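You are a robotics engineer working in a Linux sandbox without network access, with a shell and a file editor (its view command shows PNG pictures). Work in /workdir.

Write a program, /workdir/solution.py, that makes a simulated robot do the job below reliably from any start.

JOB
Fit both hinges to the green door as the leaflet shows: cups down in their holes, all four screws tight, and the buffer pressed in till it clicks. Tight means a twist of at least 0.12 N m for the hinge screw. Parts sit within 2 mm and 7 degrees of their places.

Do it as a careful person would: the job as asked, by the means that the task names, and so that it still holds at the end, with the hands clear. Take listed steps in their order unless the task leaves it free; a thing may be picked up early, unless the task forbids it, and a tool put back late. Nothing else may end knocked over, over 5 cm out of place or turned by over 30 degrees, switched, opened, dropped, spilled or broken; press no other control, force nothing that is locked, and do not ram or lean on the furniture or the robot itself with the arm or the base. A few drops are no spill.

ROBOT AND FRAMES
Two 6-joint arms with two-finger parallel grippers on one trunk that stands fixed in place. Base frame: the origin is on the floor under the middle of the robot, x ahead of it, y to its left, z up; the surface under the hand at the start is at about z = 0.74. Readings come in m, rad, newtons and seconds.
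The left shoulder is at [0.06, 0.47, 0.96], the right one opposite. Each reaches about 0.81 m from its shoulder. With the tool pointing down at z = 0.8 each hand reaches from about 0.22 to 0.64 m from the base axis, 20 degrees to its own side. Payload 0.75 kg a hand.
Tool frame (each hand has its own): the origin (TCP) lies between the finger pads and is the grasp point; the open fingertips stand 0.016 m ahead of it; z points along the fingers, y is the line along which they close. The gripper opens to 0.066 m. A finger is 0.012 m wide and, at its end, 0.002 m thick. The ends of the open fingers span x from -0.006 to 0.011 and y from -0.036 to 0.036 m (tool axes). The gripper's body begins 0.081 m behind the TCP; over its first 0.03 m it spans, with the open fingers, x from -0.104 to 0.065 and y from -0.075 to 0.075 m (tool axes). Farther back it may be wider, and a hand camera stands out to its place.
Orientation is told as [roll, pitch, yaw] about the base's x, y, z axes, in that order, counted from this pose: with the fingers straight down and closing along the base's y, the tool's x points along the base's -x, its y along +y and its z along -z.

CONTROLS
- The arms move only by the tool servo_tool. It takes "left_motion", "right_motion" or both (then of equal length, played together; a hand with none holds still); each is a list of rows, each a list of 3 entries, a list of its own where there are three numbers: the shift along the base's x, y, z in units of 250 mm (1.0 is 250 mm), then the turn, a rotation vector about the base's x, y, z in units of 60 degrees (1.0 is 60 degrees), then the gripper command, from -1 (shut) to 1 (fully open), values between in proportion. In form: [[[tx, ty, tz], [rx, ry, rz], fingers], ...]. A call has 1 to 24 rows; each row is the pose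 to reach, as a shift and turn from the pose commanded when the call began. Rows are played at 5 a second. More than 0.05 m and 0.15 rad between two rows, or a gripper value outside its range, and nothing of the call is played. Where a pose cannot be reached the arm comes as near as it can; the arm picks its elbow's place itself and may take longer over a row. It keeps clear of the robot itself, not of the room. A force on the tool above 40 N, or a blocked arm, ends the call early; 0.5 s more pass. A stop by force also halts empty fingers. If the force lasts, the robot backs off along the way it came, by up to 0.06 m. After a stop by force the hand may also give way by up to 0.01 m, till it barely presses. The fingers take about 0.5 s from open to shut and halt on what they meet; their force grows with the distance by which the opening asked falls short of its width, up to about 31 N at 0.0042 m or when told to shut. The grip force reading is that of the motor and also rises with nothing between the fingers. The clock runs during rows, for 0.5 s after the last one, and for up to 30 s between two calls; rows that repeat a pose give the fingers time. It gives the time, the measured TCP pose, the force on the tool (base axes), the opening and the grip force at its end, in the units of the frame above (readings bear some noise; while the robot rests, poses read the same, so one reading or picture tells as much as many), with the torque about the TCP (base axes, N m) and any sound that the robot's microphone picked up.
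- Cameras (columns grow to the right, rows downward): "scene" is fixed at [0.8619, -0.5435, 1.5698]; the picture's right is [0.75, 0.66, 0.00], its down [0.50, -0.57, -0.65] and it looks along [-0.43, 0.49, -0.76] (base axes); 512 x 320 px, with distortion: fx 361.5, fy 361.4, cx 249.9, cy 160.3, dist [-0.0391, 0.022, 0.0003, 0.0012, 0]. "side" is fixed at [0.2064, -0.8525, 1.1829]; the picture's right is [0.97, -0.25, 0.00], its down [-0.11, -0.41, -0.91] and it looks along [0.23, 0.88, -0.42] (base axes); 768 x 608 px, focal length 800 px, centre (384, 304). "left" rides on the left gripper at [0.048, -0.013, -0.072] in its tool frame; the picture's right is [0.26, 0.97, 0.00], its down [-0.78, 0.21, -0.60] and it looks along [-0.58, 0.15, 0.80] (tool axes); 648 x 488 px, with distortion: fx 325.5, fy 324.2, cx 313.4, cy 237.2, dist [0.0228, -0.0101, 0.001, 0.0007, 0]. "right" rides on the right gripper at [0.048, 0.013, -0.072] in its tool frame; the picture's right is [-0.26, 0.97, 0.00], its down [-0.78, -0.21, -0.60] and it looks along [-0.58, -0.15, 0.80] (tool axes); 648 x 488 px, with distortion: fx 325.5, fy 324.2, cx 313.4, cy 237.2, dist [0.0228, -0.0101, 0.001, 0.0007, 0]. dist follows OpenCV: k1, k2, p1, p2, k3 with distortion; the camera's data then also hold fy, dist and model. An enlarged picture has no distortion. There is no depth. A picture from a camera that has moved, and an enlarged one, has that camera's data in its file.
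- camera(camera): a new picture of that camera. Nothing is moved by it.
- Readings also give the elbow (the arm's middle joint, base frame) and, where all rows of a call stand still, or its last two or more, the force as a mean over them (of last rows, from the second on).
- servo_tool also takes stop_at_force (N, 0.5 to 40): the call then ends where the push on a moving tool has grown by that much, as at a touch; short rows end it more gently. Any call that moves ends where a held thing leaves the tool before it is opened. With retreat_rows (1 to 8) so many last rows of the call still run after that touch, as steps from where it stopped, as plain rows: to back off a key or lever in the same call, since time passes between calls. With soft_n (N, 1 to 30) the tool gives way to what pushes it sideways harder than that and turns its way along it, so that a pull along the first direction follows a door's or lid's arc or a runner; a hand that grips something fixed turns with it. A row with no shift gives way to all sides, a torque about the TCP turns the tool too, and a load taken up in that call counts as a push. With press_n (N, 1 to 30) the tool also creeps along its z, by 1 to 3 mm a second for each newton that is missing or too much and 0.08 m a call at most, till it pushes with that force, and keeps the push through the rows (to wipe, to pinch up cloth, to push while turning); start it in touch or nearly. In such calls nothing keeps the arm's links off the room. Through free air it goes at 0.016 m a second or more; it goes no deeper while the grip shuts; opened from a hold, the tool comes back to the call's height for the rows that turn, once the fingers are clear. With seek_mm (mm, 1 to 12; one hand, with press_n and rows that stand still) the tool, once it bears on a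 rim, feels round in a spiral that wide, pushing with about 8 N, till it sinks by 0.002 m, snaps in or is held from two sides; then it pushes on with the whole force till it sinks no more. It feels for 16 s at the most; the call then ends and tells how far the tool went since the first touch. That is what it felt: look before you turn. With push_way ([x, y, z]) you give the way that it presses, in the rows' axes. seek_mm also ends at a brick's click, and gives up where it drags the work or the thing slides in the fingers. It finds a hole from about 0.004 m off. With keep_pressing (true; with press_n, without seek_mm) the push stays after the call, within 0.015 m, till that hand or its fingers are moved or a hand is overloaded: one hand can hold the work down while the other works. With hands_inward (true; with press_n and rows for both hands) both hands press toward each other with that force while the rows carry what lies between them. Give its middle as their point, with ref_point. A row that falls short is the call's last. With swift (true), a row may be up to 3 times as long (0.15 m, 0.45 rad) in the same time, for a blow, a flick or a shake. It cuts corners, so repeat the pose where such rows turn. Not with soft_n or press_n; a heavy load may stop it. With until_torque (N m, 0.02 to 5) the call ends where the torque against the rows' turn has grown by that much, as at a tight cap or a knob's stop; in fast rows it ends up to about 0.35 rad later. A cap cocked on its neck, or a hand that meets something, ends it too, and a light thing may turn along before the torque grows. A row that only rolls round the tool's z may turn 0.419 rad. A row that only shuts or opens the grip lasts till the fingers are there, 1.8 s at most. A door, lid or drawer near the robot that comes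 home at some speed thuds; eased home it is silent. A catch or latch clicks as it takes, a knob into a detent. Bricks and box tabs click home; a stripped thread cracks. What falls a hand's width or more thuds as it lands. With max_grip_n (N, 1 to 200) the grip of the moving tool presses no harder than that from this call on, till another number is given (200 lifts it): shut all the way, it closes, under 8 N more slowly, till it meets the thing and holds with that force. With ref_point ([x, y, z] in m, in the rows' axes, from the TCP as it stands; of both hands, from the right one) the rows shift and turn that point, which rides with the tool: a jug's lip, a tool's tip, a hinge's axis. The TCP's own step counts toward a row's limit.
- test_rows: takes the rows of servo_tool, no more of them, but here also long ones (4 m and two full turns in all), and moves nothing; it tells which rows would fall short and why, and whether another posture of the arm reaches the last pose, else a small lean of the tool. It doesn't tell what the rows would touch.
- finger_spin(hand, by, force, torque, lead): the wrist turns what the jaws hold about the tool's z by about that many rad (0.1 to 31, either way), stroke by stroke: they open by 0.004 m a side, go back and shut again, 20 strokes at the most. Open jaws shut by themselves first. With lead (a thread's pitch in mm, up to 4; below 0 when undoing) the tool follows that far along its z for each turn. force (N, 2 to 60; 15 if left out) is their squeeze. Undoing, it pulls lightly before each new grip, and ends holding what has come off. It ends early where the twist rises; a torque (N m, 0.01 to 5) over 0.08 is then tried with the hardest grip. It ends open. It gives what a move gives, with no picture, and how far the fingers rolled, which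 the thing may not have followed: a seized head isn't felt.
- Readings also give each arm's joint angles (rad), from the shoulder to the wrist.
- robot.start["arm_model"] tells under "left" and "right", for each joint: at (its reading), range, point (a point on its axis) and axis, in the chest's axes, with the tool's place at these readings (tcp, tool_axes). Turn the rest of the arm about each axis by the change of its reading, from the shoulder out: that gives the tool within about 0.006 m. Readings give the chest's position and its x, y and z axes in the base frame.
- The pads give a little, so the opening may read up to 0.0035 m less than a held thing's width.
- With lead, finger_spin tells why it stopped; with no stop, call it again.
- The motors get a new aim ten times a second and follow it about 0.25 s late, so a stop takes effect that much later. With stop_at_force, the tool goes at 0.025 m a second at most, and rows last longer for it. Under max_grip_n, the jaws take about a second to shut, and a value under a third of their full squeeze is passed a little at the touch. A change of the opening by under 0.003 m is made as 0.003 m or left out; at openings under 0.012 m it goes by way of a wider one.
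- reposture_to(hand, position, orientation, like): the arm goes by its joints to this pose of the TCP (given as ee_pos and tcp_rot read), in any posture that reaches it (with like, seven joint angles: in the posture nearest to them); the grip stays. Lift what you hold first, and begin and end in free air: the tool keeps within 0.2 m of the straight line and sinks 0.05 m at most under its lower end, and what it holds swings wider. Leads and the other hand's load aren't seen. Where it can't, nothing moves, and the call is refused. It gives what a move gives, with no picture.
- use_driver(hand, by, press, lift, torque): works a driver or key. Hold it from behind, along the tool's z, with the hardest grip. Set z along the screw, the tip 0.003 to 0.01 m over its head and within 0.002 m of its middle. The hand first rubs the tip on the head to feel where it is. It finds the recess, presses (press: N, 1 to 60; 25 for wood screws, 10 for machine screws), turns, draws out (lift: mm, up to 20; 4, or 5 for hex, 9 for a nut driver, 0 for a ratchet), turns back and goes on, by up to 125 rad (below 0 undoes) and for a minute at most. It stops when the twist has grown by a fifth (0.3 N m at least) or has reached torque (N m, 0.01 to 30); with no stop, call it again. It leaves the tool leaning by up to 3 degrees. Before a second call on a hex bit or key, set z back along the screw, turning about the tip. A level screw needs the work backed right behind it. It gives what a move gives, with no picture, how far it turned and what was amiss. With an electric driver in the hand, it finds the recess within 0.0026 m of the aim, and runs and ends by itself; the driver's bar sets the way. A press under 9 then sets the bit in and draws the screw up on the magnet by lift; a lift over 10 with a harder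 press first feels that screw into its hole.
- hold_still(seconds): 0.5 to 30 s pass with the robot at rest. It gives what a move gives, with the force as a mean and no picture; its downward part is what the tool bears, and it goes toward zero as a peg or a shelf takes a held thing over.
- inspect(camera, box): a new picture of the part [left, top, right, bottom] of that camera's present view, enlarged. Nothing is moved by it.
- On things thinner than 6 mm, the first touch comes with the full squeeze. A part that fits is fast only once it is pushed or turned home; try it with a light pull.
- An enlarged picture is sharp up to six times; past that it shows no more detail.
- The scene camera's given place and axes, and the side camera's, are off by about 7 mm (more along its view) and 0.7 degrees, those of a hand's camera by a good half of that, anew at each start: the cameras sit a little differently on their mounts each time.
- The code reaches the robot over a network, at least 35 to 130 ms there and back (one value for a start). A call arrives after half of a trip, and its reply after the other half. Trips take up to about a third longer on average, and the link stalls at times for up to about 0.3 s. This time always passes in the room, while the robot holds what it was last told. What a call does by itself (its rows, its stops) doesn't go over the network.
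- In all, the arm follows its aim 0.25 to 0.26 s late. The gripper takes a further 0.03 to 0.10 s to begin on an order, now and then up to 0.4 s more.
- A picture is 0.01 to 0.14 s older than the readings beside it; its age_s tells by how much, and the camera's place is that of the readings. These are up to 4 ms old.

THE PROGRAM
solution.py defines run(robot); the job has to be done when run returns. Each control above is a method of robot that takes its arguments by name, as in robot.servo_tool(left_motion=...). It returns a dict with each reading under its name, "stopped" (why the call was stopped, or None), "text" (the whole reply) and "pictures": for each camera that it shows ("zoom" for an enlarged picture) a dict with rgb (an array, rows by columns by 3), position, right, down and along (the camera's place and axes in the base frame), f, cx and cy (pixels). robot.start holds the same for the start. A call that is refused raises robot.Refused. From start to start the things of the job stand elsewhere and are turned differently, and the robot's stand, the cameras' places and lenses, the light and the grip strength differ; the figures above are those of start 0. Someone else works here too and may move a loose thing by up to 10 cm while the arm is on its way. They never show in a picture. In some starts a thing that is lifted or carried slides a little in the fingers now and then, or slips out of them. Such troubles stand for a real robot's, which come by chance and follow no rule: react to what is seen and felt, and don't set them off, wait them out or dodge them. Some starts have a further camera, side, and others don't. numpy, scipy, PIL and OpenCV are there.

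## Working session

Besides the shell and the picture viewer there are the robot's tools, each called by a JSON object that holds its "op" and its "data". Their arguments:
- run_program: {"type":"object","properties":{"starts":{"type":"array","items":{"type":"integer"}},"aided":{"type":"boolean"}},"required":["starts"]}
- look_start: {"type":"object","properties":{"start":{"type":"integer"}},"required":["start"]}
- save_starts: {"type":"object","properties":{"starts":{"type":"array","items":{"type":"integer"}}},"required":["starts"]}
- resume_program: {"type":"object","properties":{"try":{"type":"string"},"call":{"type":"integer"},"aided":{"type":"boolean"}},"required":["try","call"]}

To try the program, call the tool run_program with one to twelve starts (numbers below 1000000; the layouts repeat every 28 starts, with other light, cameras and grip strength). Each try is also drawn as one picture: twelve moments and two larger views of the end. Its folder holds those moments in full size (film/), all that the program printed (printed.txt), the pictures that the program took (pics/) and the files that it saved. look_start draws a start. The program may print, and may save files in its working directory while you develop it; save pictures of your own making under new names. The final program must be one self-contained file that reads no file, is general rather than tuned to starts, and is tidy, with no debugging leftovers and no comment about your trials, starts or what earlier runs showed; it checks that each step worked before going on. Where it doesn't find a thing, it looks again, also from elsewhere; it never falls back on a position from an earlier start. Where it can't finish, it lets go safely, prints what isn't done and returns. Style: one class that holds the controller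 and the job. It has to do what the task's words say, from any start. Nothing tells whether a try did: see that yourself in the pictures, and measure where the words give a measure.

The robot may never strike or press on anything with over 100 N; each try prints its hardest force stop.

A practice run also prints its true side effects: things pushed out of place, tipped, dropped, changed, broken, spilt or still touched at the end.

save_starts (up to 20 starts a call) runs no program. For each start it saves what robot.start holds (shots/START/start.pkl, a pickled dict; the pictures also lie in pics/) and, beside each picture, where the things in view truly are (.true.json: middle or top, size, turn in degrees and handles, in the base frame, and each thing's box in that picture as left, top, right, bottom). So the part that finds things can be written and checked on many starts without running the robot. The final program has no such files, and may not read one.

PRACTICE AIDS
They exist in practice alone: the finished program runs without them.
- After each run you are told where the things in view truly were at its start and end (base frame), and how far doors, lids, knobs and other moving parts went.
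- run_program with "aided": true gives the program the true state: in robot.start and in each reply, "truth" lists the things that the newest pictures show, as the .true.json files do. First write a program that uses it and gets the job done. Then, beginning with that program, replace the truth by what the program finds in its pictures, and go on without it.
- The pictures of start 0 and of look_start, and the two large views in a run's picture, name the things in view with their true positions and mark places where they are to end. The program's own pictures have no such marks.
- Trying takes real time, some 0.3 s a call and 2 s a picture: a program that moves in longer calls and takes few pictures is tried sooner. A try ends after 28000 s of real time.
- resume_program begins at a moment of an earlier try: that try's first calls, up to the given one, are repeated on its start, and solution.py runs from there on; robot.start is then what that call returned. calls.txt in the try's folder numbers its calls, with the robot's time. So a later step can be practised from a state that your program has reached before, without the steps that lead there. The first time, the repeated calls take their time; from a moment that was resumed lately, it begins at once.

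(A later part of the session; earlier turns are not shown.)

```bash
cd /workdir; cat src/a_geometry.py src/b_shapes.py
```

```text
"""Fit two concealed hinges, their four screws and a buffer to the green door.

The hand cameras find everything by matching shapes, and the door serves as the target on
which both arms are calibrated.  Whatever one grip cannot bring to its place is laid down on
the door and taken again, by either arm.  Screws are stood in their pilot holes with the
fingers and run in with the electric driver, which starts when it is pushed.

Poses are 4 x 4 matrices in the base frame, lengths are in metres, shapes are drawn in mm.
"""
from types import SimpleNamespace as Record

import cv2
import numpy as np
from numpy.linalg import inv, norm
from scipy.optimize import least_squares
from scipy.spatial import ConvexHull
from scipy.spatial.transform import Rotation

MM, DEG = 1e-3, np.pi / 180
UP = np.array([0.0, 0.0, 1.0])
TABLE = 0.74


# ---------------------------------------------------------------------------------- geometry

def shift(*offset):
    pose = np.eye(4)
    pose[:3, 3] = np.hstack(offset)
    return pose


def turn(*vector):
    pose = np.eye(4)
    pose[:3, :3] = cv2.Rodrigues(np.hstack(vector).astype(float))[0]
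    return pose


def rx(angle):
    return turn(angle, 0, 0)


def ry(angle):
    return turn(0, angle, 0)


def rz(angle):
    return turn(0, 0, angle)


def twist(x):
    """Pose from a rotation vector and a shift."""
    return shift(x[3:]) @ turn(x[:3])


def untwist(pose):
    return np.r_[Rotation.from_matrix(pose[:3, :3]).as_rotvec(), pose[:3, 3]]


def carry(pose, points):
    return np.asarray(points, float) @ pose[:3, :3].T + pose[:3, 3]


def offset(a, b, point=(0, 0, 0)):
    """Shift of a riding point, then turn, in base axes, that lead from pose a to pose b."""
    return np.r_[carry(b, point) - carry(a, point), untwist(b @ inv(a))[:3]]


def heading(pose):
    return np.arctan2(pose[1, 0], pose[0, 0])


def circle(count):
    return np.arange(count) * 2 * np.pi / count


def box_distance(points, pose, half):
    d = abs((points - pose[:3, 3]) @ pose[:3, :3]) - half
    return norm(np.maximum(d, 0), axis=-1) + np.minimum(d.max(-1), 0)


# -------------------------------------------------------------------------------------- arms

SIDES = {"left": 1, "right": -1}
SHOULDER = np.array([0.06, 0.47, 0.96])
ELBOW, FOREARM, HAND = np.array([0.05955, 0.0, 0.3]), 0.3, 0.1997
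ELBOW_SET = np.arctan2(ELBOW[0], ELBOW[2])
LOWEST = np.array([-3.054, -1.815, 0.035, -3.054, -1.8326, -3.054])
HIGHEST = np.array([3.054, 1.2217, 3.1067, 3.054, 2.199, 3.054])
JOINT_AXES = (2, 1, 1, 2, 1, 2)
MASSES = ((0.8, (0.02, 0, 0.2)), (0.32, (0, 0, 0.1)), (0.41, (0, 0, 0.05)),
          (0.12, (0, 0, 0.05)), (0.6, (-0.015, 0, -0.095)))
GIVE = np.array([3, 3.05, 2.8, 5, 5, 5]) * 1e-3          # rad per N m at each joint
PARKED = np.array([0.1, -0.9, 2.3, 0.0, 1.3, 0.0])
DOWN = ry(np.pi)                                         # the tool with its fingers down
CAMERA = {"left": twist([-0.5439, -0.4187, 1.2643, 0.04828, -0.01277, -0.07266]),
          "right": twist([-0.4485, -0.5827, 1.7593, 0.04824, 0.01277, -0.07203])}
OPEN, PAD = 0.066, 0.0035                                # widest opening; pads' middle in x
BODY = [(shift(-0.03, 0, 0.805), np.array([0.22, 0.66, 0.035]))] + [
    (shift(0.06, y, 0.9), np.array([0.08, 0.08, 0.1])) for y in (-0.47, 0.47)]


def senses(side):
    return np.array([-side, 1, 1, -side, 1, -side])


def frames(side, joints):
    """Poses of the six links for any stack of joint angles; the last one is the tool."""
    angles = np.asarray(joints) * senses(side)
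    origins = (SHOULDER * [1, side, 1], 0 * UP, ELBOW, 0.2 * UP, 0.1 * UP, HAND * UP)
    pose, poses = np.eye(4), []
    for j, (axis, origin) in enumerate(zip(JOINT_AXES, origins)):
        link = np.tile(shift(origin), angles.shape[:-1] + (1, 1))
        a, b = (axis + 1) % 3, (axis + 2) % 3
        link[..., a, a] = link[..., b, b] = np.cos(angles[..., j])
        link[..., b, a] = np.sin(angles[..., j])
        link[..., a, b] = -link[..., b, a]
        pose = pose @ link
        poses.append(pose)
    return poses


def forward(side, joints):
    return frames(side, joints)[-1]


def jacobian(side, joints, point=(0, 0, 0), link=5):
    poses = np.array(frames(side, joints))
    axes = poses[range(6), :3, JOINT_AXES] * senses(side)[:, None]
    axes[link + 1:] = 0
    return np.hstack([np.cross(axes, carry(poses[link], point) - poses[:, :3, 3]), axes]).T


def gravity(side, joints, load):
    """Torque of the arm's own weight and its load about each joint."""
    masses = [*enumerate(MASSES, 1), (5, (load, (0, 0, 0)))]
    return sum(-9.81 * m * jacobian(side, joints, at, link)[2] for link, (m, at) in masses)


def nearest(side, tool, joints):
    """Joint angles for a tool pose close to the given ones."""
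    for _ in range(6):
        jac = jacobian(side, joints)
        error = offset(forward(side, joints), tool)
        joints = joints + np.linalg.solve(jac.T @ jac + 1e-6 * np.eye(6), jac.T @ error)
    return joints


def inverse(side, tools):
    """Both wrist postures for a stack of tool poses, and how awkward each one is."""
    x, y, z = np.moveaxis(tools[..., :3, 3] - HAND * tools[..., :3, 2] - SHOULDER * [1, side, 1], -1, 0)
    upper, waist = norm(ELBOW), np.arctan2(y, x)
    bend = np.arccos(np.clip((x * x + y * y + z * z - upper ** 2 - FOREARM ** 2) / (2 * upper * FOREARM), -1, 1))
    lift = np.arctan2(np.hypot(x, y), z) - np.arctan2(FOREARM * np.sin(bend), upper + FOREARM * np.cos(bend))
    c, s, cp, sp = np.cos(waist), np.sin(waist), np.cos(lift + bend), np.sin(lift + bend)
    forearm = np.stack([c * cp, s * cp, -sp, -s, c, 0 * c, c * sp, s * sp, cp], -1).reshape(x.shape + (3, 3))
    m = forearm @ tools[..., :3, :3]
    joints = np.array([np.stack([waist, lift - ELBOW_SET, bend + ELBOW_SET,
                                 np.arctan2(k * m[..., 1, 2], k * m[..., 0, 2]),
                                 k * np.arccos(np.clip(m[..., 2, 2], -1, 1)),
                                 np.arctan2(k * m[..., 2, 1], -k * m[..., 2, 0])], -1)
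                       for k in (1, -1)]) * senses(side)
    room = np.minimum(joints - LOWEST, HIGHEST - joints)[..., [0, 1, 3, 4, 5]].min(-1)
    strain = (shortfall(bend, 1.0, 0.4) * 2 + shortfall(np.pi - bend, 0.9, 0.5)
              + shortfall(room, 0.4, 0.14) + shortfall(abs(joints[..., 4]), 0.5, 0.22))
    return joints, strain


def shortfall(value, easy, least):
    """Cost that is zero above easy, one at least and infinite below it."""
    return np.where(value < least, np.inf, (np.maximum(easy - value, 0) / (easy - least)) ** 2)


def hand_balls(opening):
    """Spheres (x, y, z, radius) in the tool frame that cover the fingers, gripper and camera."""
    balls = [[tip + (root - tip) * f, s * (opening / 2 + 0.001 + 0.016 * f), 0.015 - 0.069 * f, 0.0002 + 0.0125 * f]
             for s in (1, -1) for tip, root in ((-0.001, -0.02), (0.008, 0.021))
             for f in (0, 0.07, 0.15, 0.25, 0.38, 0.52, 0.68, 0.85, 1)]
    balls += [[x, s * (opening / 2 + 0.017), -0.069, 0.016] for x in (-0.01, 0.01) for s in (1, -1)]
    balls += [[x, y, -0.09, 0.019] for x in (-0.007, 0.007) for y in np.linspace(-0.064, 0.064, 8)]
    balls += [[0.052, y, -0.086, 0.017] for y in (-0.013, 0.013)]
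    balls += [[x, y, z, 0.02] for x, z in ((-0.098, -0.117), (-0.076, -0.128), (-0.052, -0.128))
              for y in (-0.01, 0.01)]
    return np.array(balls + [[-0.008, 0, -0.118, 0.035], [0, 0, -0.155, 0.037], [0, 0, -0.195, 0.039]])


def spread(poses, balls):
    return balls[:, :3] @ np.swapaxes(poses[..., :3, :3], -1, -2) + poses[..., None, :3, 3]


def clearance(side, joints, balls, boxes):
    """Least distance of hand and forearm from the table and the boxes, for each posture."""
    poses = frames(side, joints)
    forearm = np.array([[0, 0, z, 0.036] for z in np.arange(0.04, 0.29, 0.04)])
    points = np.concatenate([spread(poses[5], balls), spread(poses[2], forearm)], -2)
    radii = np.r_[balls[:, 3], forearm[:, 3]]
    distance = points[..., 2] - TABLE
    for pose, half in BODY + boxes:
        close = ((points - pose[:3, 3]) ** 2).sum(-1) < (norm(half) + 0.08) ** 2
        distance[close] = np.minimum(distance[close], box_distance(points[close], pose, half))
    return (distance - radii).min(-1)


def between(a, b, step):
    return a + (b - a) * np.linspace(0, 1, int(abs(b - a).max() / step) + 2)[1:, None]


def route(start, goal, room, rng, margin=0.025):
    """Corners of a free path in joint space, found with two random trees, or None."""
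    ends = np.array([start, goal])
    tight = room(ends) - 0.002

    def free(a, b):
        joints = between(a, b, 0.03)
        needed = (tight + 0.06 * abs(joints[:, None] - ends).max(2)).min(1)
        return (room(joints) > np.minimum(needed, margin)).all()

    def branch(tree, i):
        return [] if i < 0 else branch(tree, tree[i][1]) + [tree[i][0]]

    if free(start, goal):
        return [start, goal]
    trees = [[(start, -1)], [(goal, -1)]]
    for count in range(1200):
        scatter = rng.normal(0, 0.15 + count / 1000, 6) * [0.5, 1, 1, 1, 1, 1] - [0, 0.15, 0.1, 0, 0, 0]
        new = np.clip(start + (goal - start) * rng.random() + scatter, LOWEST + 0.15, HIGHEST - 0.15)
        new[2] = np.clip(new[2], 0.6, 2.75)
        for second, tree in enumerate(trees[::1 - 2 * (count % 2)]):
            i = np.argmin(norm([node - new for node, _ in tree], axis=1))
            step = new - tree[i][0]
            new = new if second else tree[i][0] + step * min(1, 0.6 / abs(step).max())
            if not free(tree[i][0], new):
                break
            tree.append((new, i))
        else:
            path = branch(trees[0], len(trees[0]) - 1) + branch(trees[1], len(trees[1]) - 1)[-2::-1]
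            corners = [0]
            while corners[-1] < len(path) - 1:
                i = corners[-1]
                corners.append(next(j for j in range(len(path) - 1, i, -1) if j == i + 1 or free(path[i], path[j])))
            return [path[i] for i in corners]
    return None


# ------------------------------------------------------------------------------------ shapes

def lathe(*profile, at=(0, 0), sides=24):
    """Corners of a body turned about z from (radius, height) pairs."""
    return MM * np.array([[at[0] + r * np.cos(a), at[1] + r * np.sin(a), z]
                          for r, z in profile for a in circle(sides)])


def cuboid(xs, ys, zs, rounding=0.0):
    corners = np.array([[x, y, z] for x in xs for y in ys for z in zs], float)
    bulge = np.vstack([np.eye(3), (1 - np.eye(3)) * 0.707]) - 1
    points = corners[:, None] + np.sign(corners - corners.mean(0))[:, None] * rounding * bulge
    return MM * np.unique(points.reshape(-1, 3), axis=0)


def pinches(centres, leans, width, opening, depths, flips=(1,), spin=0, cost=lambda lean: 0):
    """Grips across a thing's y (turned by spin), the fingers leaning from its -z toward its x.

    With flip 1 the camera rides on the side to which the fingers lean, with -1 on the other.
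    """
    return [Record(tool=shift(np.array(centre) * MM) @ rz(spin) @ ry(-lean * DEG) @ DOWN
                   @ rz(np.pi * (flip * lean >= 0)) @ shift(-PAD, 0, -depth * MM),
                   width=width * MM, opening=opening * MM, cost=cost(abs(lean)) + extra)
            for centre in centres for lean in leans for flip in flips for depth, extra in depths.items()]


def shape(name, look, parts, marks=(), spacing=1.5 * MM, **more):
    """A rigid thing made of convex parts, with outlines (marks) drawn on its faces.

    Its edges are kept as points with their direction and the normals of the two faces there.
    """
    rows, planes = [], []

    def add(a, b, first, second, outward, sharp):
        count = max(1, round(norm(b - a) / spacing))
        along = (b - a) / norm(b - a)
        outward = outward - along * (outward @ along)
        rows.extend(np.r_[a + (b - a) * (i + 0.5) / count, along, first, second, outward / norm(outward), sharp]
                    for i in range(count))

    for part in parts:
        hull = ConvexHull(part)
        planes.append(np.unique(hull.equations.round(6), axis=0))
        for i, (corners, neighbours) in enumerate(zip(hull.simplices, hull.neighbors)):
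            for k, j in enumerate(neighbours):
                first, second = hull.equations[[i, j], :3]
                a, b = part[np.delete(corners, k)]
                if j > i and first @ second < 0.9999:
                    add(a, b, first, second, a - part.mean(0), look != "brass" and first @ second < 0.5)
    for outline, normal in marks:
        for a, b in zip(outline, np.roll(outline, -1, 0)):
            add(a, b, normal, normal, outline.mean(0) - a, True)
    rows, corners = np.array(rows), np.vstack(parts)
    hull = [rows[0, :3]]
    for _ in range(40):
        hull.append(rows[norm(rows[:, None, :3] - hull, axis=2).min(1).argmax(), :3])
    return Record(name=name, look=look, parts=parts, planes=planes, corners=corners, hull=np.array(hull),
                  points=rows[:, :3], along=rows[:, 3:6], first=rows[:, 6:9], second=rows[:, 9:12],
                  outward=rows[:, 12:15], sharp=rows[:, 15] > 0,
                  middle=(corners.min(0) + corners.max(0)) / 2,
                  size=norm(np.ptp(corners, axis=0)),
                  boxes=[(shift((p.min(0) + p.max(0)) / 2), np.ptp(p, axis=0) / 2) for p in parts], **more)


def resting(kind, attitude, x, y, level):
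    """Pose of a thing turned as given, its middle over x, y and its lowest point on a level."""
    middle = carry(attitude, kind.middle)
    return shift(x - middle[0], y - middle[1], level - carry(attitude, kind.corners)[:, 2].min()) @ attitude


def both_ways(*leans):
    return [sense * lean for lean in leans for sense in (1, -1)]


BOARD = 0.018                                             # thickness of the door and the flat blocks
CUPS = [shift(0.107, y, 0) for y in (-0.1148, 0.1148)]    # in the door's frame: x to its hinge edge
EYES = [np.array([-0.0095, y, 0]) for y in (-0.024, 0.024)]   # screw holes in the hinge's frame
BUFFER_HOLE = np.array([-0.105, 0, 0])

DOOR = shape(
    "door", "green", [cuboid((-130, 130), (-198.5, 198.5), (-18, 0))],
    [(lathe((17.7, 0), sides=48) + cup[:3, 3], UP) for cup in CUPS]
    + [(lathe((2.6, 0), sides=12) + carry(cup, eye), UP) for cup in CUPS for eye in EYES]
    + [(lathe((4, 0), sides=16) + BUFFER_HOLE, UP)], spacing=2.5 * MM)

HINGE = shape(
    "hinge", "any",
    [cuboid((11, 25.7), (-8.5, 8.5), (16.1, 74), 2.2),
     carry(shift(0.006, 0, 0) @ ry(20 * DEG), cuboid((-3.5, 3.5), (-6.8, 6.8), (0, 24))),
     lathe((15.6, -11.5), (17.1, -10), (17.1, 0), sides=32), lathe((20.2, 0), (20.2, 1.5), sides=32),
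     cuboid((-18.1, -0.8), (17, 32.8), (0, 1.5)), cuboid((-18.1, -0.8), (-32.8, -17), (0, 1.5)),
     cuboid((-18.1, -13.8), (-17, 17), (0, 1.5))],
    [(lathe((3.5, 1.5), sides=16) + eye, UP) for eye in EYES] + [(lathe((14.3, 1.5), sides=32), UP)],
    rests=[np.eye(4), ry(90 * DEG)], round=False, mass=0.08, lift=0.035, back=0.035,
    grips=pinches([(18.4, 0, 58)], range(-85, 86, 10), 17, 44, {7: 0, 12: 0.3}, (1, -1))
    + pinches([(18.4, 0, 62)], range(-85, 86, 10), 14.7, 44, {7: 0.4}, (1, -1), np.pi / 2))

SCREW = shape(
    "screw", "brass", [lathe((5.5, 13), (5.5, 15.8), (4.3, 17)), lathe((2.2, 0), (2.9, 0.9), (2.9, 13))],
    spacing=0.7 * MM, rests=[ry(76.7 * DEG), ry(np.pi)], round=True, mass=0, lift=0.025, back=0.015,
    grips=pinches([(0, 0, 14.5)], both_ways(*range(32, 153, 6)), 11, 24, {13: 0}, (-1,)))

BUFFER = shape(
    "buffer", "white", [lathe((8, 9.5), (8, 16.5), (5.8, 20)), lathe((3, 0), (4, 2), (4, 9.5))],
    spacing=0.9 * MM, rests=[ry(90 * DEG), ry(np.pi)], round=True, mass=0, lift=0.025, back=0.015,
    grips=pinches([(0, 0, 14)], both_ways(*range(32, 153, 6)), 16, 30, {12: 0}, (-1,)))

DRIVER = shape(
    "driver", "any",
    [cuboid((-21, 21), (-21, 21), (112.3, 220.4), 5.5), lathe((7.5, 86), (15, 100), (15, 112.3)),
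     cuboid((-31.3, 21), (-3.7, 3.7), (98, 106)), lathe((0.8, 0), (3.1, 6), (3.1, 86), sides=12)],
    [(MM * np.array([[-13.5, y, 125.4], [13.5, y, 125.4], [13.5, y, 190.5], [-13.5, y, 190.5]]),
      np.array([0, y / 21, 0])) for y in (-21, 21)],
    spacing=2 * MM, rests=[ry(90 * DEG), rx(90 * DEG), rx(-90 * DEG)], round=False, mass=0.37, lift=0.03, back=0.05,
    grips=[grip for spin in (0, np.pi / 2) for grip in
           pinches([(0, 0, 150)], both_ways(50, 60, 70, 80, 90), 42, 66, {6: spin / 3}, spin=spin)])

TOOL_BLOCK = shape("tool block", "tan", [cuboid((-35, 35), (-95, 95), (0, 70))], spacing=4 * MM)
HINGE_BLOCK = shape("hinge block", "tan", [cuboid((-100, 100), (-55, 55), (0, 18))], spacing=4 * MM)
SCREW_BLOCK = shape("screw block", "tan", [cuboid((-70, 70), (-45, 45), (0, 18))], spacing=4 * MM)
HAND_DRIVER = shape("hand driver", "yellow", [lathe((11, 90), (16, 150), (14, 196), sides=8)], spacing=4 * MM)
```

```bash
cd /workdir; cat src/c_vision.py src/c_vision2.py
```

```text
# ------------------------------------------------------------------------------------ vision

def project(picture, points):
    local = carry(inv(picture.pose), points)
    return local[..., :2] / np.maximum(local[..., 2:], 1e-3) * picture.f + picture.centre


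def sight_lines(picture, pixels):
    flat = (np.asarray(pixels, float) - picture.centre) / picture.f
    return np.concatenate([flat, np.ones_like(flat[..., :1])], -1) @ picture.pose[:3, :3].T


def on_level(picture, pixels, level):
    lines, eye = sight_lines(picture, pixels), picture.pose[:3, 3]
    return eye + lines * (level - eye[2]) / np.minimum(lines[..., 2:], -1e-3)


def scale(picture, point):
    """Pixels per metre at a point."""
    return picture.f / max(carry(inv(picture.pose), point)[2], 0.02)


def sample(image, pixels, nearest_pixel=False):
    pixels = np.clip(pixels, -9, 9999).astype(np.float32)
    flat = pixels.reshape(len(pixels), -1, 2)
    values = cv2.remap(image, flat[..., 0], flat[..., 1], cv2.INTER_NEAREST if nearest_pixel else cv2.INTER_LINEAR)
    return values.reshape(pixels.shape[:-1] + image.shape[2:])


def hidden(points, eye, solids):
    """Which points lie behind or within one of the convex solids, given by their planes."""
    result = np.zeros(len(points), bool)
    for planes in solids:
        height, rate = points @ planes[:, :3].T + planes[:, 3], (eye - points) @ planes[:, :3].T
        cross = -height / np.where(abs(rate) < 1e-12, 1e-12, rate)
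        result |= np.where(rate < 0, cross, 0).max(1) < np.where(rate >= 0, cross, 1).min(1)
    return result


def cached(function):
    """Work a picture's derived image out once."""
    def wrapper(picture, *arguments):
        key = (function.__name__, *arguments)
        if key not in picture.cache:
            picture.cache[key] = function(picture, *arguments)
        return picture.cache[key]
    return wrapper


@cached
def unhindered(picture):
    """Mask of the pixels that the fingers do not cover."""
    rows, columns = picture.rgb.shape[:2]
    grid = np.dstack(np.meshgrid(np.arange(2, columns, 4), np.arange(2, rows, 4)))
    eye = picture.pose[:3, 3]
    finger = MM * np.array([[x, y, z] for xs, ys, z in FINGER for x in xs for y in ys])
    solids = [ConvexHull(carry(picture.tool, (finger + [0, picture.opening / 2, 0]) * [1, s, 1])).equations
              for s in (1, -1)]
    covered = hidden(eye + 0.3 * sight_lines(picture, grid).reshape(-1, 3), eye, solids)
    return cv2.resize((~covered).reshape(grid.shape[:2]).astype(np.float32), (columns, rows))


@cached
def tones(picture):
    """Green over red, green over blue and brightness, as logarithms."""
    r, g, b = np.moveaxis(np.log(cv2.GaussianBlur(picture.rgb.astype(np.float32), (0, 0), 1.0) + 12), 2, 0)
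    return np.dstack([g - r, g - b, (r + g + b) / 3])


@cached
def slopes(picture, look):
    """Gradients of the channels in which a thing of this look stands out."""
    mix = {"any": [[0, 0, 1], [2.2, 0, 0], [0, 1.5, 0]], "green": [[2, 0, 0.6]], "brass": [[0, 0.8, 0]],
           "white": [[0, -1, 0.8]], "tan": [[0, 0, 1]]}[look]
    channels = np.dstack([tones(picture) @ np.float32(row) for row in mix])
    return [cv2.Sobel(channels, -1, *order).reshape(channels.shape) / 8 for order in ((1, 0), (0, 1))]


def contrast(look, dx, dy, nx, ny):
    """Strength of an edge with outward normal nx, ny; a thing is brighter than its surroundings in its look."""
    across, along = dx * nx + dy * ny, dy * nx - dx * ny
    strength = np.sqrt(np.maximum((across ** 2 - 3 * along ** 2).sum(-1), 0))
    return strength if look == "any" else strength * (across[..., 0] < 0)


def edges(picture, kind, pose, others=()):
    """Indices, pixels and outward normals of the edge points that the picture should show."""
    eye = picture.pose[:3, 3]
    toward = carry(inv(pose), eye) - kind.points
    first, second = (toward * kind.first).sum(1) > 0, (toward * kind.second).sum(1) > 0
    index = np.flatnonzero((first != second) | (first & kind.sharp))
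    lifted = carry(pose, kind.points[index] + 0.25 * MM * (kind.first[index] + kind.second[index]))
    solids = [planes @ inv(at) for other, at in [(kind, pose), *others] for planes in other.planes]
    index = index[~hidden(lifted, eye, solids)]
    pixels, along, out = (project(picture, carry(pose, kind.points[index] + 0.1 * MM * way))
                          for way in (0, kind.along[index], kind.outward[index]))
    normals = (along - pixels)[:, ::-1] * [1, -1]
    length = norm(normals, axis=1)
    normals *= (np.sign((normals * (out - pixels)).sum(1)) / (length + 1e-12))[:, None]
    keep = length > 0.03 * MM * scale(picture, carry(pose, kind.middle))
    return index[keep], pixels[keep], normals[keep]


def track(picture, kind, pose, doubt, windows=(3, 2, 1, 0.6), about=None, others=()):
    """Pull a pose onto the picture's edges, which are sought within ever narrower windows (mm).

    doubt holds the prior spread of turn and shift in the frame about.  Returns the pose, the
    share of edge points that fit, their number and the information matrix of the fit.
    """
    about = shift(carry(pose, kind.middle)) if about is None else about
    inner, x, prior = inv(about) @ pose, np.zeros(6), np.diag(np.asarray(doubt, float) ** -2)
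    dots = scale(picture, carry(pose, kind.middle))
    for window in windows:
        index, pixels, normals = edges(picture, kind, about @ twist(x) @ inner, others)
        if len(index) < 12 or sample(unhindered(picture), pixels).sum() < 12:
            return Record(pose=pose, score=0, count=0, information=0 * prior)
        shown = sample(unhindered(picture), pixels) > 0.99
        reach = max(window * MM * dots, 2)
        steps = np.arange(-np.ceil(reach) - 1, np.ceil(reach) + 2)
        probes = pixels[:, None] + steps[:, None] * normals[:, None]
        strength = contrast(kind.look, *(sample(d, probes) for d in slopes(picture, kind.look)),
                            normals[:, :1, None], normals[:, 1:, None])
        middle = strength[:, 1:-1]
        peaks = ((middle >= strength[:, :-2]) & (middle > strength[:, 2:]) & (middle > 0.016)
                 & (sample(unhindered(picture), probes[:, 1:-1]) > 0.99))
        merit = peaks * middle ** 0.5 * np.exp(-0.7 * (steps[1:-1] / reach) ** 2)
        found = np.flatnonzero(shown & peaks.any(1))
        best = merit[found].argmax(1)
        a, b, c = (strength[found, best + k] for k in range(3))
        targets = pixels[found] + normals[found] * (steps[best + 1] + 0.5 * (a - c) / (a - 2 * b + c))[:, None]

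        def misses(x):
            points = carry(about @ twist(x) @ inner, kind.points[index[found]])
            return ((project(picture, points) - targets) * normals[found]).sum(1)

        for tightness in (0.8, 0.5, 0.35):
            miss = misses(x)
            jac = np.array([(misses(x + 1e-6 * d) - miss) / 1e-6 for d in np.eye(6)]).T
            weights = (1 + (miss / (reach * tightness)) ** 2) ** -2 / (2.0 + (0.7 * MM * dots) ** 2)
            information = jac.T @ (jac * weights[:, None])
            x = x - np.linalg.solve(information + prior, jac.T @ (weights * miss) + prior @ x)
    count = (abs(misses(x)) < max(0.3 * MM * dots, 0.9)).sum()
    return Record(pose=about @ twist(x) @ inner, score=count / max(shown.sum(), 1), count=count, information=information)


def sweep(picture, kind, poses, reach, keep=4):
    """Slide each pose on its level to where its edges fit best, and return the best few."""
    dots = scale(picture, carry(poses[0], kind.middle))
    factor = min(1, 130 / kind.size / dots, 1 / (0.3 * MM * dots))
    small = Record(rgb=cv2.resize(picture.rgb, None, fx=factor, fy=factor, interpolation=cv2.INTER_AREA),
                   f=picture.f * factor, centre=(picture.centre + 0.5) * factor - 0.5, pose=picture.pose, cache={})
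    rows, columns = small.rgb.shape[:2]
    shown, pad, maps = cv2.resize(unhindered(picture), (columns, rows)) > 0.99, int(reach * dots * factor) + 1, []
    for angle in circle(16):
        edge = contrast(kind.look, *slopes(small, kind.look), np.cos(angle), np.sin(angle)) * shown
        edge = cv2.dilate(np.minimum(edge / 0.06, 1).astype(np.float32), np.ones((2, 2)))
        maps.append(np.pad(edge - 0.7 * cv2.blur(edge, (15, 15)), pad))
    results = []
    for pose in poses:
        _, pixels, normals = edges(small, kind, pose)
        votes = np.zeros((2 * pad + 1, 2 * pad + 1), np.float32)
        for i in np.linspace(0, len(pixels) - 1, min(150, len(pixels))).astype(int):
            x, y = np.round(pixels[i]).astype(int)
            if 0 <= x < columns and 0 <= y < rows:
                angle = round(np.arctan2(normals[i, 1], normals[i, 0]) * 8 / np.pi) % 16
                votes += maps[angle][y:y + 2 * pad + 1, x:x + 2 * pad + 1]
        _, best, _, at = cv2.minMaxLoc(votes)
        middle = carry(pose, kind.middle)
        moved = on_level(small, project(small, middle) + at - pad, middle[2])
        results.append((best / min(150, len(pixels) + 1), shift(moved - middle) @ pose))
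    return [pose for _, pose in sorted(results, key=lambda result: -result[0])[:keep]]


CELL, CORNER = 0.005, np.array([0.15, -0.85])
PLAN = CORNER + CELL * np.dstack(np.meshgrid(np.arange(190), np.arange(340), indexing="ij"))


def stamp(pictures, look, inside, outside, level, headings):
    """Pose of a large thing on a level whose inside points have its colour and outside points not."""
    layers = {}
    for height in set(np.round(np.r_[inside[:, 2], outside[:, 2]], 2)):
        pixels = [project(p, np.dstack([PLAN, np.full(PLAN.shape[:2], level + height)])) for p in pictures]
        seen = [sample(unhindered(p), at) for p, at in zip(pictures, pixels)]
        votes = sum(s * (2 * sample(coloured(p, look), at) - 1) for p, at, s in zip(pictures, pixels, seen))
        layers[height] = np.pad(votes / (sum(seen) + 0.3), 60)
    best, (rows, columns) = (-np.inf, None), PLAN.shape[:2]
    for angle in headings:
        total = np.zeros((rows, columns), np.float32)
        for points, weight in ((inside, 0.6 / len(inside)), (outside, -0.4 / len(outside))):
            for x, y, z in carry(rz(angle), points):
                i, j = round(x / CELL) + 60, round(y / CELL) + 60
                total += weight * layers[np.round(z, 2)][i:i + rows, j:j + columns]
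        _, score, _, (j, i) = cv2.minMaxLoc(cv2.blur(total, (2, 2)))
        if score > best[0]:
            best = score, shift(PLAN[i, j] - CELL / 2, level) @ rz(angle)
    return best


def face(low, high, step, slope=0.0):
    """Points on a rectangle between two corners (x, y, z), rising with x, and points just round it."""
    def grid(margin):
        xs, ys = (np.linspace(a - margin, b + margin, int((b - a) / step) + 2) for a, b in zip(low[:2], high[:2]))
        return np.array([[x, y, low[2] + slope * (x - low[0])] for x in xs for y in ys]).reshape(len(xs), -1, 3)
    rim = grid(0.012)
    return grid(-0.006).reshape(-1, 3), np.vstack([rim[0], rim[-1], rim[:, 0], rim[:, -1]])


FINGER = (((-2.5, 10), (-0.7, 3), 17), ((-22, 24), (-0.7, 25), -35), ((-27, 29), (0, 30), -62))


@cached
def coloured(picture, look):
    """Mask of the pixels with a thing's colour, judged against the table's."""
    a, b, v = np.moveaxis(tones(picture) - picture.tint, 2, 0)
    return {"green": (a > 0.2) & (v > -0.3)}[look].astype(np.float32)
```

```bash
cd /workdir; cat src/d_motion.py src/e_look.py; cat dev/hx.py; cat dev/exp.py
```

```text
# ----------------------------------------------------------------------------------- the job

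class Fitter:
    """Drives the two arms and does the job.  A step that fails raises RuntimeError."""

    def __init__(self, robot):
        self.robot, self.readings = robot, dict(robot.start)
        self.rng = np.random.default_rng(0)
        self.door, self.things = None, []
        self.arms = [Record(name=name, side=side, bias=np.zeros(6), mount=np.eye(4), trim=np.zeros(6),
                            opening=OPEN, held=None, grip=None, parked=False, views=[], tint=None,
                            lens=robot.start["pictures"][name]) for name, side in SIDES.items()]
        for arm in self.arms:
            arm.command = forward(arm.side, self.motor_aim(arm, self.joints(arm)))

    # ---- readings

    def call(self, control, **arguments):
        reply = getattr(self.robot, control)(**arguments)
        self.readings.update(reply)
        return reply

    def read_pose(self, arm):
        pose = shift(self.readings[arm.name + "_ee_pos"])
        pose[:3, :3] = Rotation.from_euler("xyz", self.readings[arm.name + "_tcp_rot"]).as_matrix()
        return pose @ DOWN

    def joints(self, arm):
        """True joint angles; the pose reading refines the coarser angle readings."""
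        joints = np.delete(self.readings[arm.name + "_joint angles"], 2)
        weights = np.repeat([1e4, 2e3], 3)
        jac = jacobian(arm.side, joints) * weights[:, None]
        error = offset(forward(arm.side, joints), self.read_pose(arm)) * weights
        return joints + np.linalg.solve(jac.T @ jac + np.eye(6) / 0.002 ** 2, jac.T @ error) + arm.bias

    def tool(self, arm):
        return forward(arm.side, self.joints(arm))

    def width(self, arm):
        return self.readings[arm.name + "_width"]

    # ---- moving

    def weight(self, arm, joints):
        return gravity(arm.side, joints, arm.held.kind.mass if arm.held else 0)

    def motor_aim(self, arm, joints):
        """What to ask of the soft joints so that they come to rest at these true angles."""
        return joints - arm.bias - GIVE * self.weight(arm, joints) + arm.trim

    def play(self, arm, aims, **options):
        """Send motor aims, one a row, with rows put in where a step would be too long."""
        last, poses = nearest(arm.side, arm.command, self.joints(arm) - arm.bias), []
        for aim in aims:
            step = offset(forward(arm.side, last), forward(arm.side, aim))
            count = int(max(norm(step[:3]) / 0.04, norm(step[3:]) / 0.12)) + 1
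            poses.extend(forward(arm.side, np.linspace(last, aim, count + 1)[1:]))
            last = aim
        for first in range(0, len(poses), 24):
            steps = [offset(arm.command, pose) for pose in poses[first:first + 24]]
            self.servo(arm, steps, poses[first:first + 24][-1], **options)

    def servo(self, arm, steps, command, **options):
        fingers = 2 * arm.opening / OPEN - 1
        rows = [[(s[:3] / 0.25).tolist(), (s[3:] / (60 * DEG)).tolist(), fingers] for s in steps]
        stopped = self.call("servo_tool", **{arm.name + "_motion": rows}, **options)["stopped"]
        arm.command = self.read_pose(arm) if stopped else command
        if arm.held and (self.width(arm) < 0.4 * arm.grip.width or "left the tool" in (stopped or "")):
            thing, arm.held = arm.held, None
            thing.pose = self.tool(arm) @ arm.grip.hold
            raise RuntimeError(f"the {thing.kind.name} left the fingers")
        if stopped:
            raise RuntimeError(f"the {arm.name} arm was stopped: {stopped}")

    def fingers(self, arm, opening, rows=4):
        if opening != arm.opening:
            arm.opening = opening
            self.servo(arm, np.zeros((rows, 6)), arm.command)

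    def follow(self, arm, path):
        arm.parked = False
        self.play(arm, [self.motor_aim(arm, joints) for joints in [*path, path[-1]]])

    def line(self, arm, goal, step=0.015):
        """Move the tool in a straight line."""
        path, start = [self.joints(arm)], self.tool(arm)
        way = offset(start, goal)
        count = int(max(norm(way[:3]) / step, norm(way[3:]) / 0.06)) + 1
        for part in np.arange(1, count + 1) / count:
            pose = shift(start[:3, 3] + way[:3] * part) @ turn(way[3:] * part) @ shift(-start[:3, 3]) @ start
            path.append(nearest(arm.side, pose, path[-1]))
        if abs(np.diff(path, axis=0)).max() > 0.5 or path[-1][2] < ELBOW_SET + 0.1:
            raise RuntimeError(f"a straight move is out of the {arm.name} arm's reach")
        self.follow(arm, path[1:])

    def obstacles(self, *but):
        things = [thing for thing in [self.door, *self.things] if thing and thing.pose is not None
                  and not any(thing is other for other in (*but, *(arm.held for arm in self.arms)))]
        return [(thing.pose @ pose, half) for thing in things for pose, half in thing.kind.boxes]

    def balls(self, arm):
        if not arm.held:
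            return hand_balls(arm.opening)
        load = carry(arm.grip.hold, arm.held.kind.hull)
        return np.vstack([hand_balls(arm.grip.width), np.c_[load, np.zeros(len(load))]])

    def travel(self, arm, goal):
        """Go to a posture by a free path, with the other arm out of the way."""
        for other in self.arms:
            if other is not arm and goal is not PARKED:
                self.park(other)
        balls, boxes = self.balls(arm), self.obstacles()
        corners = route(self.joints(arm), goal, lambda joints: clearance(arm.side, joints, balls, boxes), self.rng)
        if corners is None:
            raise RuntimeError(f"the {arm.name} arm finds no free way")
        arm.trim = np.zeros(6)
        self.follow(arm, np.vstack([between(a, b, 0.09) for a, b in zip(corners, corners[1:])]))
        if abs(self.joints(arm) - goal).max() > 0.15:
            self.reposture(arm, goal)

    def reposture(self, arm, goal):
        aim = self.motor_aim(arm, goal)
        pose = forward(arm.side, aim)
        stopped = self.call("reposture_to", hand=arm.name, position=pose[:3, 3].tolist(),
                            orientation=Rotation.from_matrix((pose @ DOWN)[:3, :3]).as_euler("xyz").tolist(),
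                            like=np.insert(aim, 2, 0).tolist())["stopped"]
        arm.command = self.read_pose(arm) if stopped else pose
        if abs(self.joints(arm) - goal).max() > 0.15:
            raise RuntimeError(f"the {arm.name} arm does not reach its posture")

    def park(self, arm):
        if not arm.parked:
            self.travel(arm, PARKED)
            arm.parked = True

    def dab(self, arm, goal, point, way=-UP, deep=0.0, gain=0.6):
        """Draw back a little and come at a pose afresh, then aim deeper if told to.

        Every joint arrives from the same side each time, so that its friction repeats, and
        the arm's trim learns from the miss.  Returns by how much the tool's point missed.
        """
        joints = nearest(arm.side, goal, self.joints(arm))
        weights = np.repeat([1, 0.05], 3)
        jac = jacobian(arm.side, joints, point) * weights[:, None]
        cure = np.linalg.solve(jac.T @ jac + 0.012 ** 2 * np.eye(6), jac.T) * weights
        ahead = cure[:, :3] @ way
        friction = MM * (np.array([5, 2, 2.5, 3, 3, 4]) + [0, 1.6, 1.6, 0, 0, 0] * abs(self.weight(arm, joints)))
        sense = np.where(ahead > -0.15, 1, -1)
        aim = self.motor_aim(arm, joints) + sense * friction
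        back = aim - 0.004 * ahead - sense * (2 * friction + 0.003)
        depths = np.r_[-0.004, -0.002, np.linspace(0, deep, 1 + int(np.ceil(deep / 0.003)))]
        self.play(arm, [back, back] + [aim + ahead * depth for depth in depths])
        error = offset(self.tool(arm), goal, point)
        miss = -error[:3]
        if deep:
            error[:3] -= way * (error[:3] @ way)
        arm.trim = arm.trim + gain * cure @ error
        return miss

    def settle(self, arm, goal, point, tolerance=0.8 * MM, tries=4):
        """Bring a point of the tool closely to its place in free air."""
        for gain in (1, 0.7, 0.5, 0.4, 0.4, 0.4)[:tries]:
            if norm(self.dab(arm, goal, point, gain=gain)) < tolerance:
                break

    def push(self, arm, goal, point, force, rows=3):
        """Hold a pose while the joints' give presses the point on with about this force."""
        joints = nearest(arm.side, goal, self.joints(arm))
        aim = self.motor_aim(arm, joints) + GIVE * (jacobian(arm.side, joints, point)[:3].T @ force)
        last = nearest(arm.side, arm.command, joints - arm.bias)
        self.play(arm, [*between(last, aim, 0.02)] + [aim] * rows)

    def postures(self, arm, tools, balls, boxes, room=(0.0, 0.012)):
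        """Best posture and its cost for each run of tool poses (last axis but two) in a stack."""
        joints, cost = inverse(arm.side, tools)
        cost = cost.mean(-1) / 2 + cost[..., 0] / 2
        cost[abs(joints - joints[..., :1, :]).max((-1, -2)) > 0.7] = np.inf
        usable = np.isfinite(cost)
        if usable.any():
            space = clearance(arm.side, joints[usable], balls, boxes).min(-1)
            cost[usable] += shortfall(space, room[1], room[0])
        cost += 0.06 * abs(joints[..., 0, :] - self.joints(arm)).sum(-1) + 0.08 * abs(joints[..., 0, 3])
        return np.where((cost[0] <= cost[1])[..., None, None], *joints), cost.min(0)

    # ---- looking

    def picture(self, arm, point=None, size=None):
        """A picture from a hand's camera, enlarged to a field of some size round a point."""
        rows, columns = arm.lens["rgb"].shape[:2]
        width, middle = columns, np.array([columns, rows]) / 2
        if point is not None:
            x, y, z = carry(inv(self.tool(arm) @ arm.mount @ CAMERA[arm.name]), point)
            if z < 0.02:
                raise RuntimeError("the place to be seen is not before the camera")
            middle = np.array([x, y]) / z * arm.lens["f"] + [arm.lens["cx"], arm.lens["cy"]]
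            width = np.clip(arm.lens["f"] * size / z * columns / rows, columns / 6, columns)
        span = np.array([width, width * rows / columns])
        corner = np.clip(middle - span / 2, 0, [columns, rows] - span)
        data = self.call("inspect", camera=arm.name, box=np.r_[corner, corner + span].astype(int).tolist())
        data = data["pictures"]["zoom"]
        told = shift(data["position"])
        u, _, v = np.linalg.svd(np.array([data["right"], data["down"], data["along"]]).T)
        told[:3, :3] = u @ v
        picture = Record(rgb=np.asarray(data["rgb"]), f=data["f"], centre=np.array([data["cx"], data["cy"]]),
                         read=nearest(arm.side, told @ inv(CAMERA[arm.name]), self.joints(arm) - arm.bias),
                         opening=self.width(arm), tint=arm.tint, cache={})
        return self.place_picture(arm, picture)

    def place_picture(self, arm, picture):
        picture.tool = forward(arm.side, picture.read + arm.bias)
        picture.pose = picture.tool @ arm.mount @ CAMERA[arm.name]
        return picture

    def viewpoints(self, arm, point, distance, tilts, azimuths=circle(12)):
        """Postures that show a point between the open fingertips, with their costs."""
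        sight = inv(arm.mount @ CAMERA[arm.name] @ rx(5 * DEG) @ shift(0, 0, distance))
        looks = np.array([shift(point) @ rz(a) @ ry(-t * DEG) @ DOWN for a in azimuths for t in tilts])
        tools = looks[:, None] @ np.array([rz(roll) @ sight for roll in circle(16)])
        joints, cost = self.postures(arm, tools.reshape(-1, 1, 4, 4), self.balls(arm), self.obstacles(), (0.02, 0.04))
        return joints[:, 0], cost

    def calibrate(self, passes):
        """Fit the joints' bias, the cameras' mounts and the door's pose to all views of the door."""
        spread_of = np.r_[0.02, 0.008, 0.012, 0.05, 0.03, 0.04, [0.005] * 3, [0.004] * 3]
        slop = np.diag(np.repeat([0.002, 0.0005], 3) ** 2)
        for windows in passes:
            sights = []
            for k, arm in enumerate(self.arms):
                for view in arm.views:
                    fit = track(view, DOOR, self.door.pose, np.repeat([0.04, 0.012], 3), windows, view.pose)
                    if fit.count > 60 and fit.score > 0.35:
                        values, vectors = np.linalg.eigh(fit.information @ inv(np.eye(6) + slop @ fit.information))
                        sights.append((k, view.read, inv(fit.pose) @ view.pose,
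                                       (vectors * np.sqrt(np.maximum(values, 0))).T))
            if any(sum(sight[0] == k for sight in sights) < 2 for k in (0, 1)):
                raise RuntimeError("the door's edges are not seen well enough")

            def door(x):
                return shift(x[24:26], TABLE + BOARD) @ rz(x[26])

            def misses(x):
                rows = []
                for k, read, camera, weights in sights:
                    arm, own = self.arms[k], x[12 * k:12 * k + 12]
                    eye = forward(arm.side, read + own[:6]) @ twist(own[6:]) @ CAMERA[arm.name]
                    miss = weights @ untwist(inv(eye) @ door(x) @ camera)
                    size = miss @ miss / 9 + 1e-9
                    rows.append(miss * np.sqrt(np.log1p(size) / size))
                return np.concatenate(rows + [x[:12] / spread_of, x[12:24] / spread_of])

            guess = np.hstack([np.r_[arm.bias, untwist(arm.mount)] for arm in self.arms]
                              + [self.door.pose[:2, 3], heading(self.door.pose)])
            x = least_squares(misses, guess, x_scale=0.01, ftol=1e-4).x
            self.door.pose = door(x)
            for arm, own in zip(self.arms, (x[:12], x[12:24])):
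                arm.bias, arm.mount = own[:6], twist(own[6:])
                for view in arm.views:
                    self.place_picture(arm, view)

    def first_sight(self):
        """From the views taken so far: the table's colour, the door, and a first calibration."""
        for arm in self.arms:
            bare = np.array([[x, y * arm.side, TABLE] for x in np.arange(0.4, 0.7, 0.01)
                             for y in np.arange(0.3, 0.55, 0.01)])
            arm.tint = np.median(np.vstack([
                sample(tones(view), project(view, bare))[sample(unhindered(view), project(view, bare)) > 0.99]
                for view in arm.views]), 0)
            for view in arm.views:
                view.tint = arm.tint
        score, pose = stamp([view for arm in self.arms for view in arm.views], "green",
                            *face((-0.13, -0.1985, 0), (0.13, 0.1985, 0), 0.03), TABLE + BOARD, circle(72)[:36] - np.pi / 2)
        if score < 0.3:
            raise RuntimeError("the door is not in sight")
        self.door = Record(kind=DOOR, pose=pose)
        self.calibrate([(50, 35, 20, 10, 5, 3), (16, 8, 4, 2), (5, 3, 1.5)])

import pickle,time,json,glob,traceback,os
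from sol import *
import sol
np.set_printoptions(linewidth=200,suppress=True,precision=2)
def sheet(ims,name='a',cols=4,w=384):
    ims=[cv2.resize(np.ascontiguousarray(i if i.ndim==3 else np.dstack([i]*3)),(w,int(round(w*ims[0].shape[0]/ims[0].shape[1]))),interpolation=cv2.INTER_AREA) for i in ims]
    while len(ims)%cols: ims.append(ims[0]*0)
    cv2.imwrite('/workdir/tmp/'+name+'.png',np.vstack([np.hstack(ims[i:i+cols]) for i in range(0,len(ims),cols)])[...,::-1])
def log(*a):
    with open('log.txt','a') as f: print(*a,file=f)
def save(n,o): pickle.dump(o,open(n+'.pkl','wb'))
def load(n): return pickle.load(open(n,'rb'))
def start_no(): return int(os.getcwd().split('start')[-1])
def truths(s):
    th={}
    for f in glob.glob(f'/workdir/shots/{s%28}/pics/*.true.json'):
        for t in json.load(open(f))['things']: th[(t['name'],tuple(t['centre']))]=t
    return list(th.values())
def offline(V):
    F=Fitter.__new__(Fitter); F.things=[]; F.door=None; F.rng=np.random.default_rng(0)
    F.arms=[Record(name=n,side=s,bias=np.zeros(6),mount=np.eye(4),views=v,held=None,opening=OPEN,trim=np.zeros(6)) for (n,s),v in zip(SIDES.items(),V)]; return F
def draw(p,kind,T,im=None,col=(255,0,0)):
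    im=p.rgb.copy() if im is None else im
    for u in edges(p,kind,T)[1]:
        if abs(u).max()<3000: cv2.circle(im,tuple(u.round().astype(int).tolist()),1,col,-1)
    return im
from hx import *
SURVEY=((.50,.00,-45,15,0.),(.62,.15,-30,20,1.5),(.68,.38,-10,20,-1.5),(.45,.50,20,5,0),(.42,.22,-45,5,2.3),(.52,.10,-80,30,-1),(.52,.05,-20,30,1))
def run(robot):
    t0=time.time(); F=Fitter(robot); th={}
    F.things=[Record(pose=shift(.85,0,.87),kind=Record(boxes=[(np.eye(4),np.array([.5,.9,.13]))]))]
    for arm in F.arms: F.park(arm)
    for arm in F.arms:
        for x,y,az,tilt,roll in SURVEY:
            q,c=F.viewpoints(arm,[x,y*arm.side,TABLE],.42,[tilt],[az*DEG*arm.side]); i=np.argmin(c+.5*abs(q[:,5]-roll))
            if not np.isfinite(c[i]): log('none',arm.name,x,y); continue
            F.travel(arm,q[i]); arm.views.append(F.picture(arm))
            for t in F.readings['truth']: th[(t['name'],tuple(np.round(t['centre'],2)))]=t
    save('survey',([a.views for a in F.arms],list(th.values()))); log(time.time()-t0,F.readings['t'])
```

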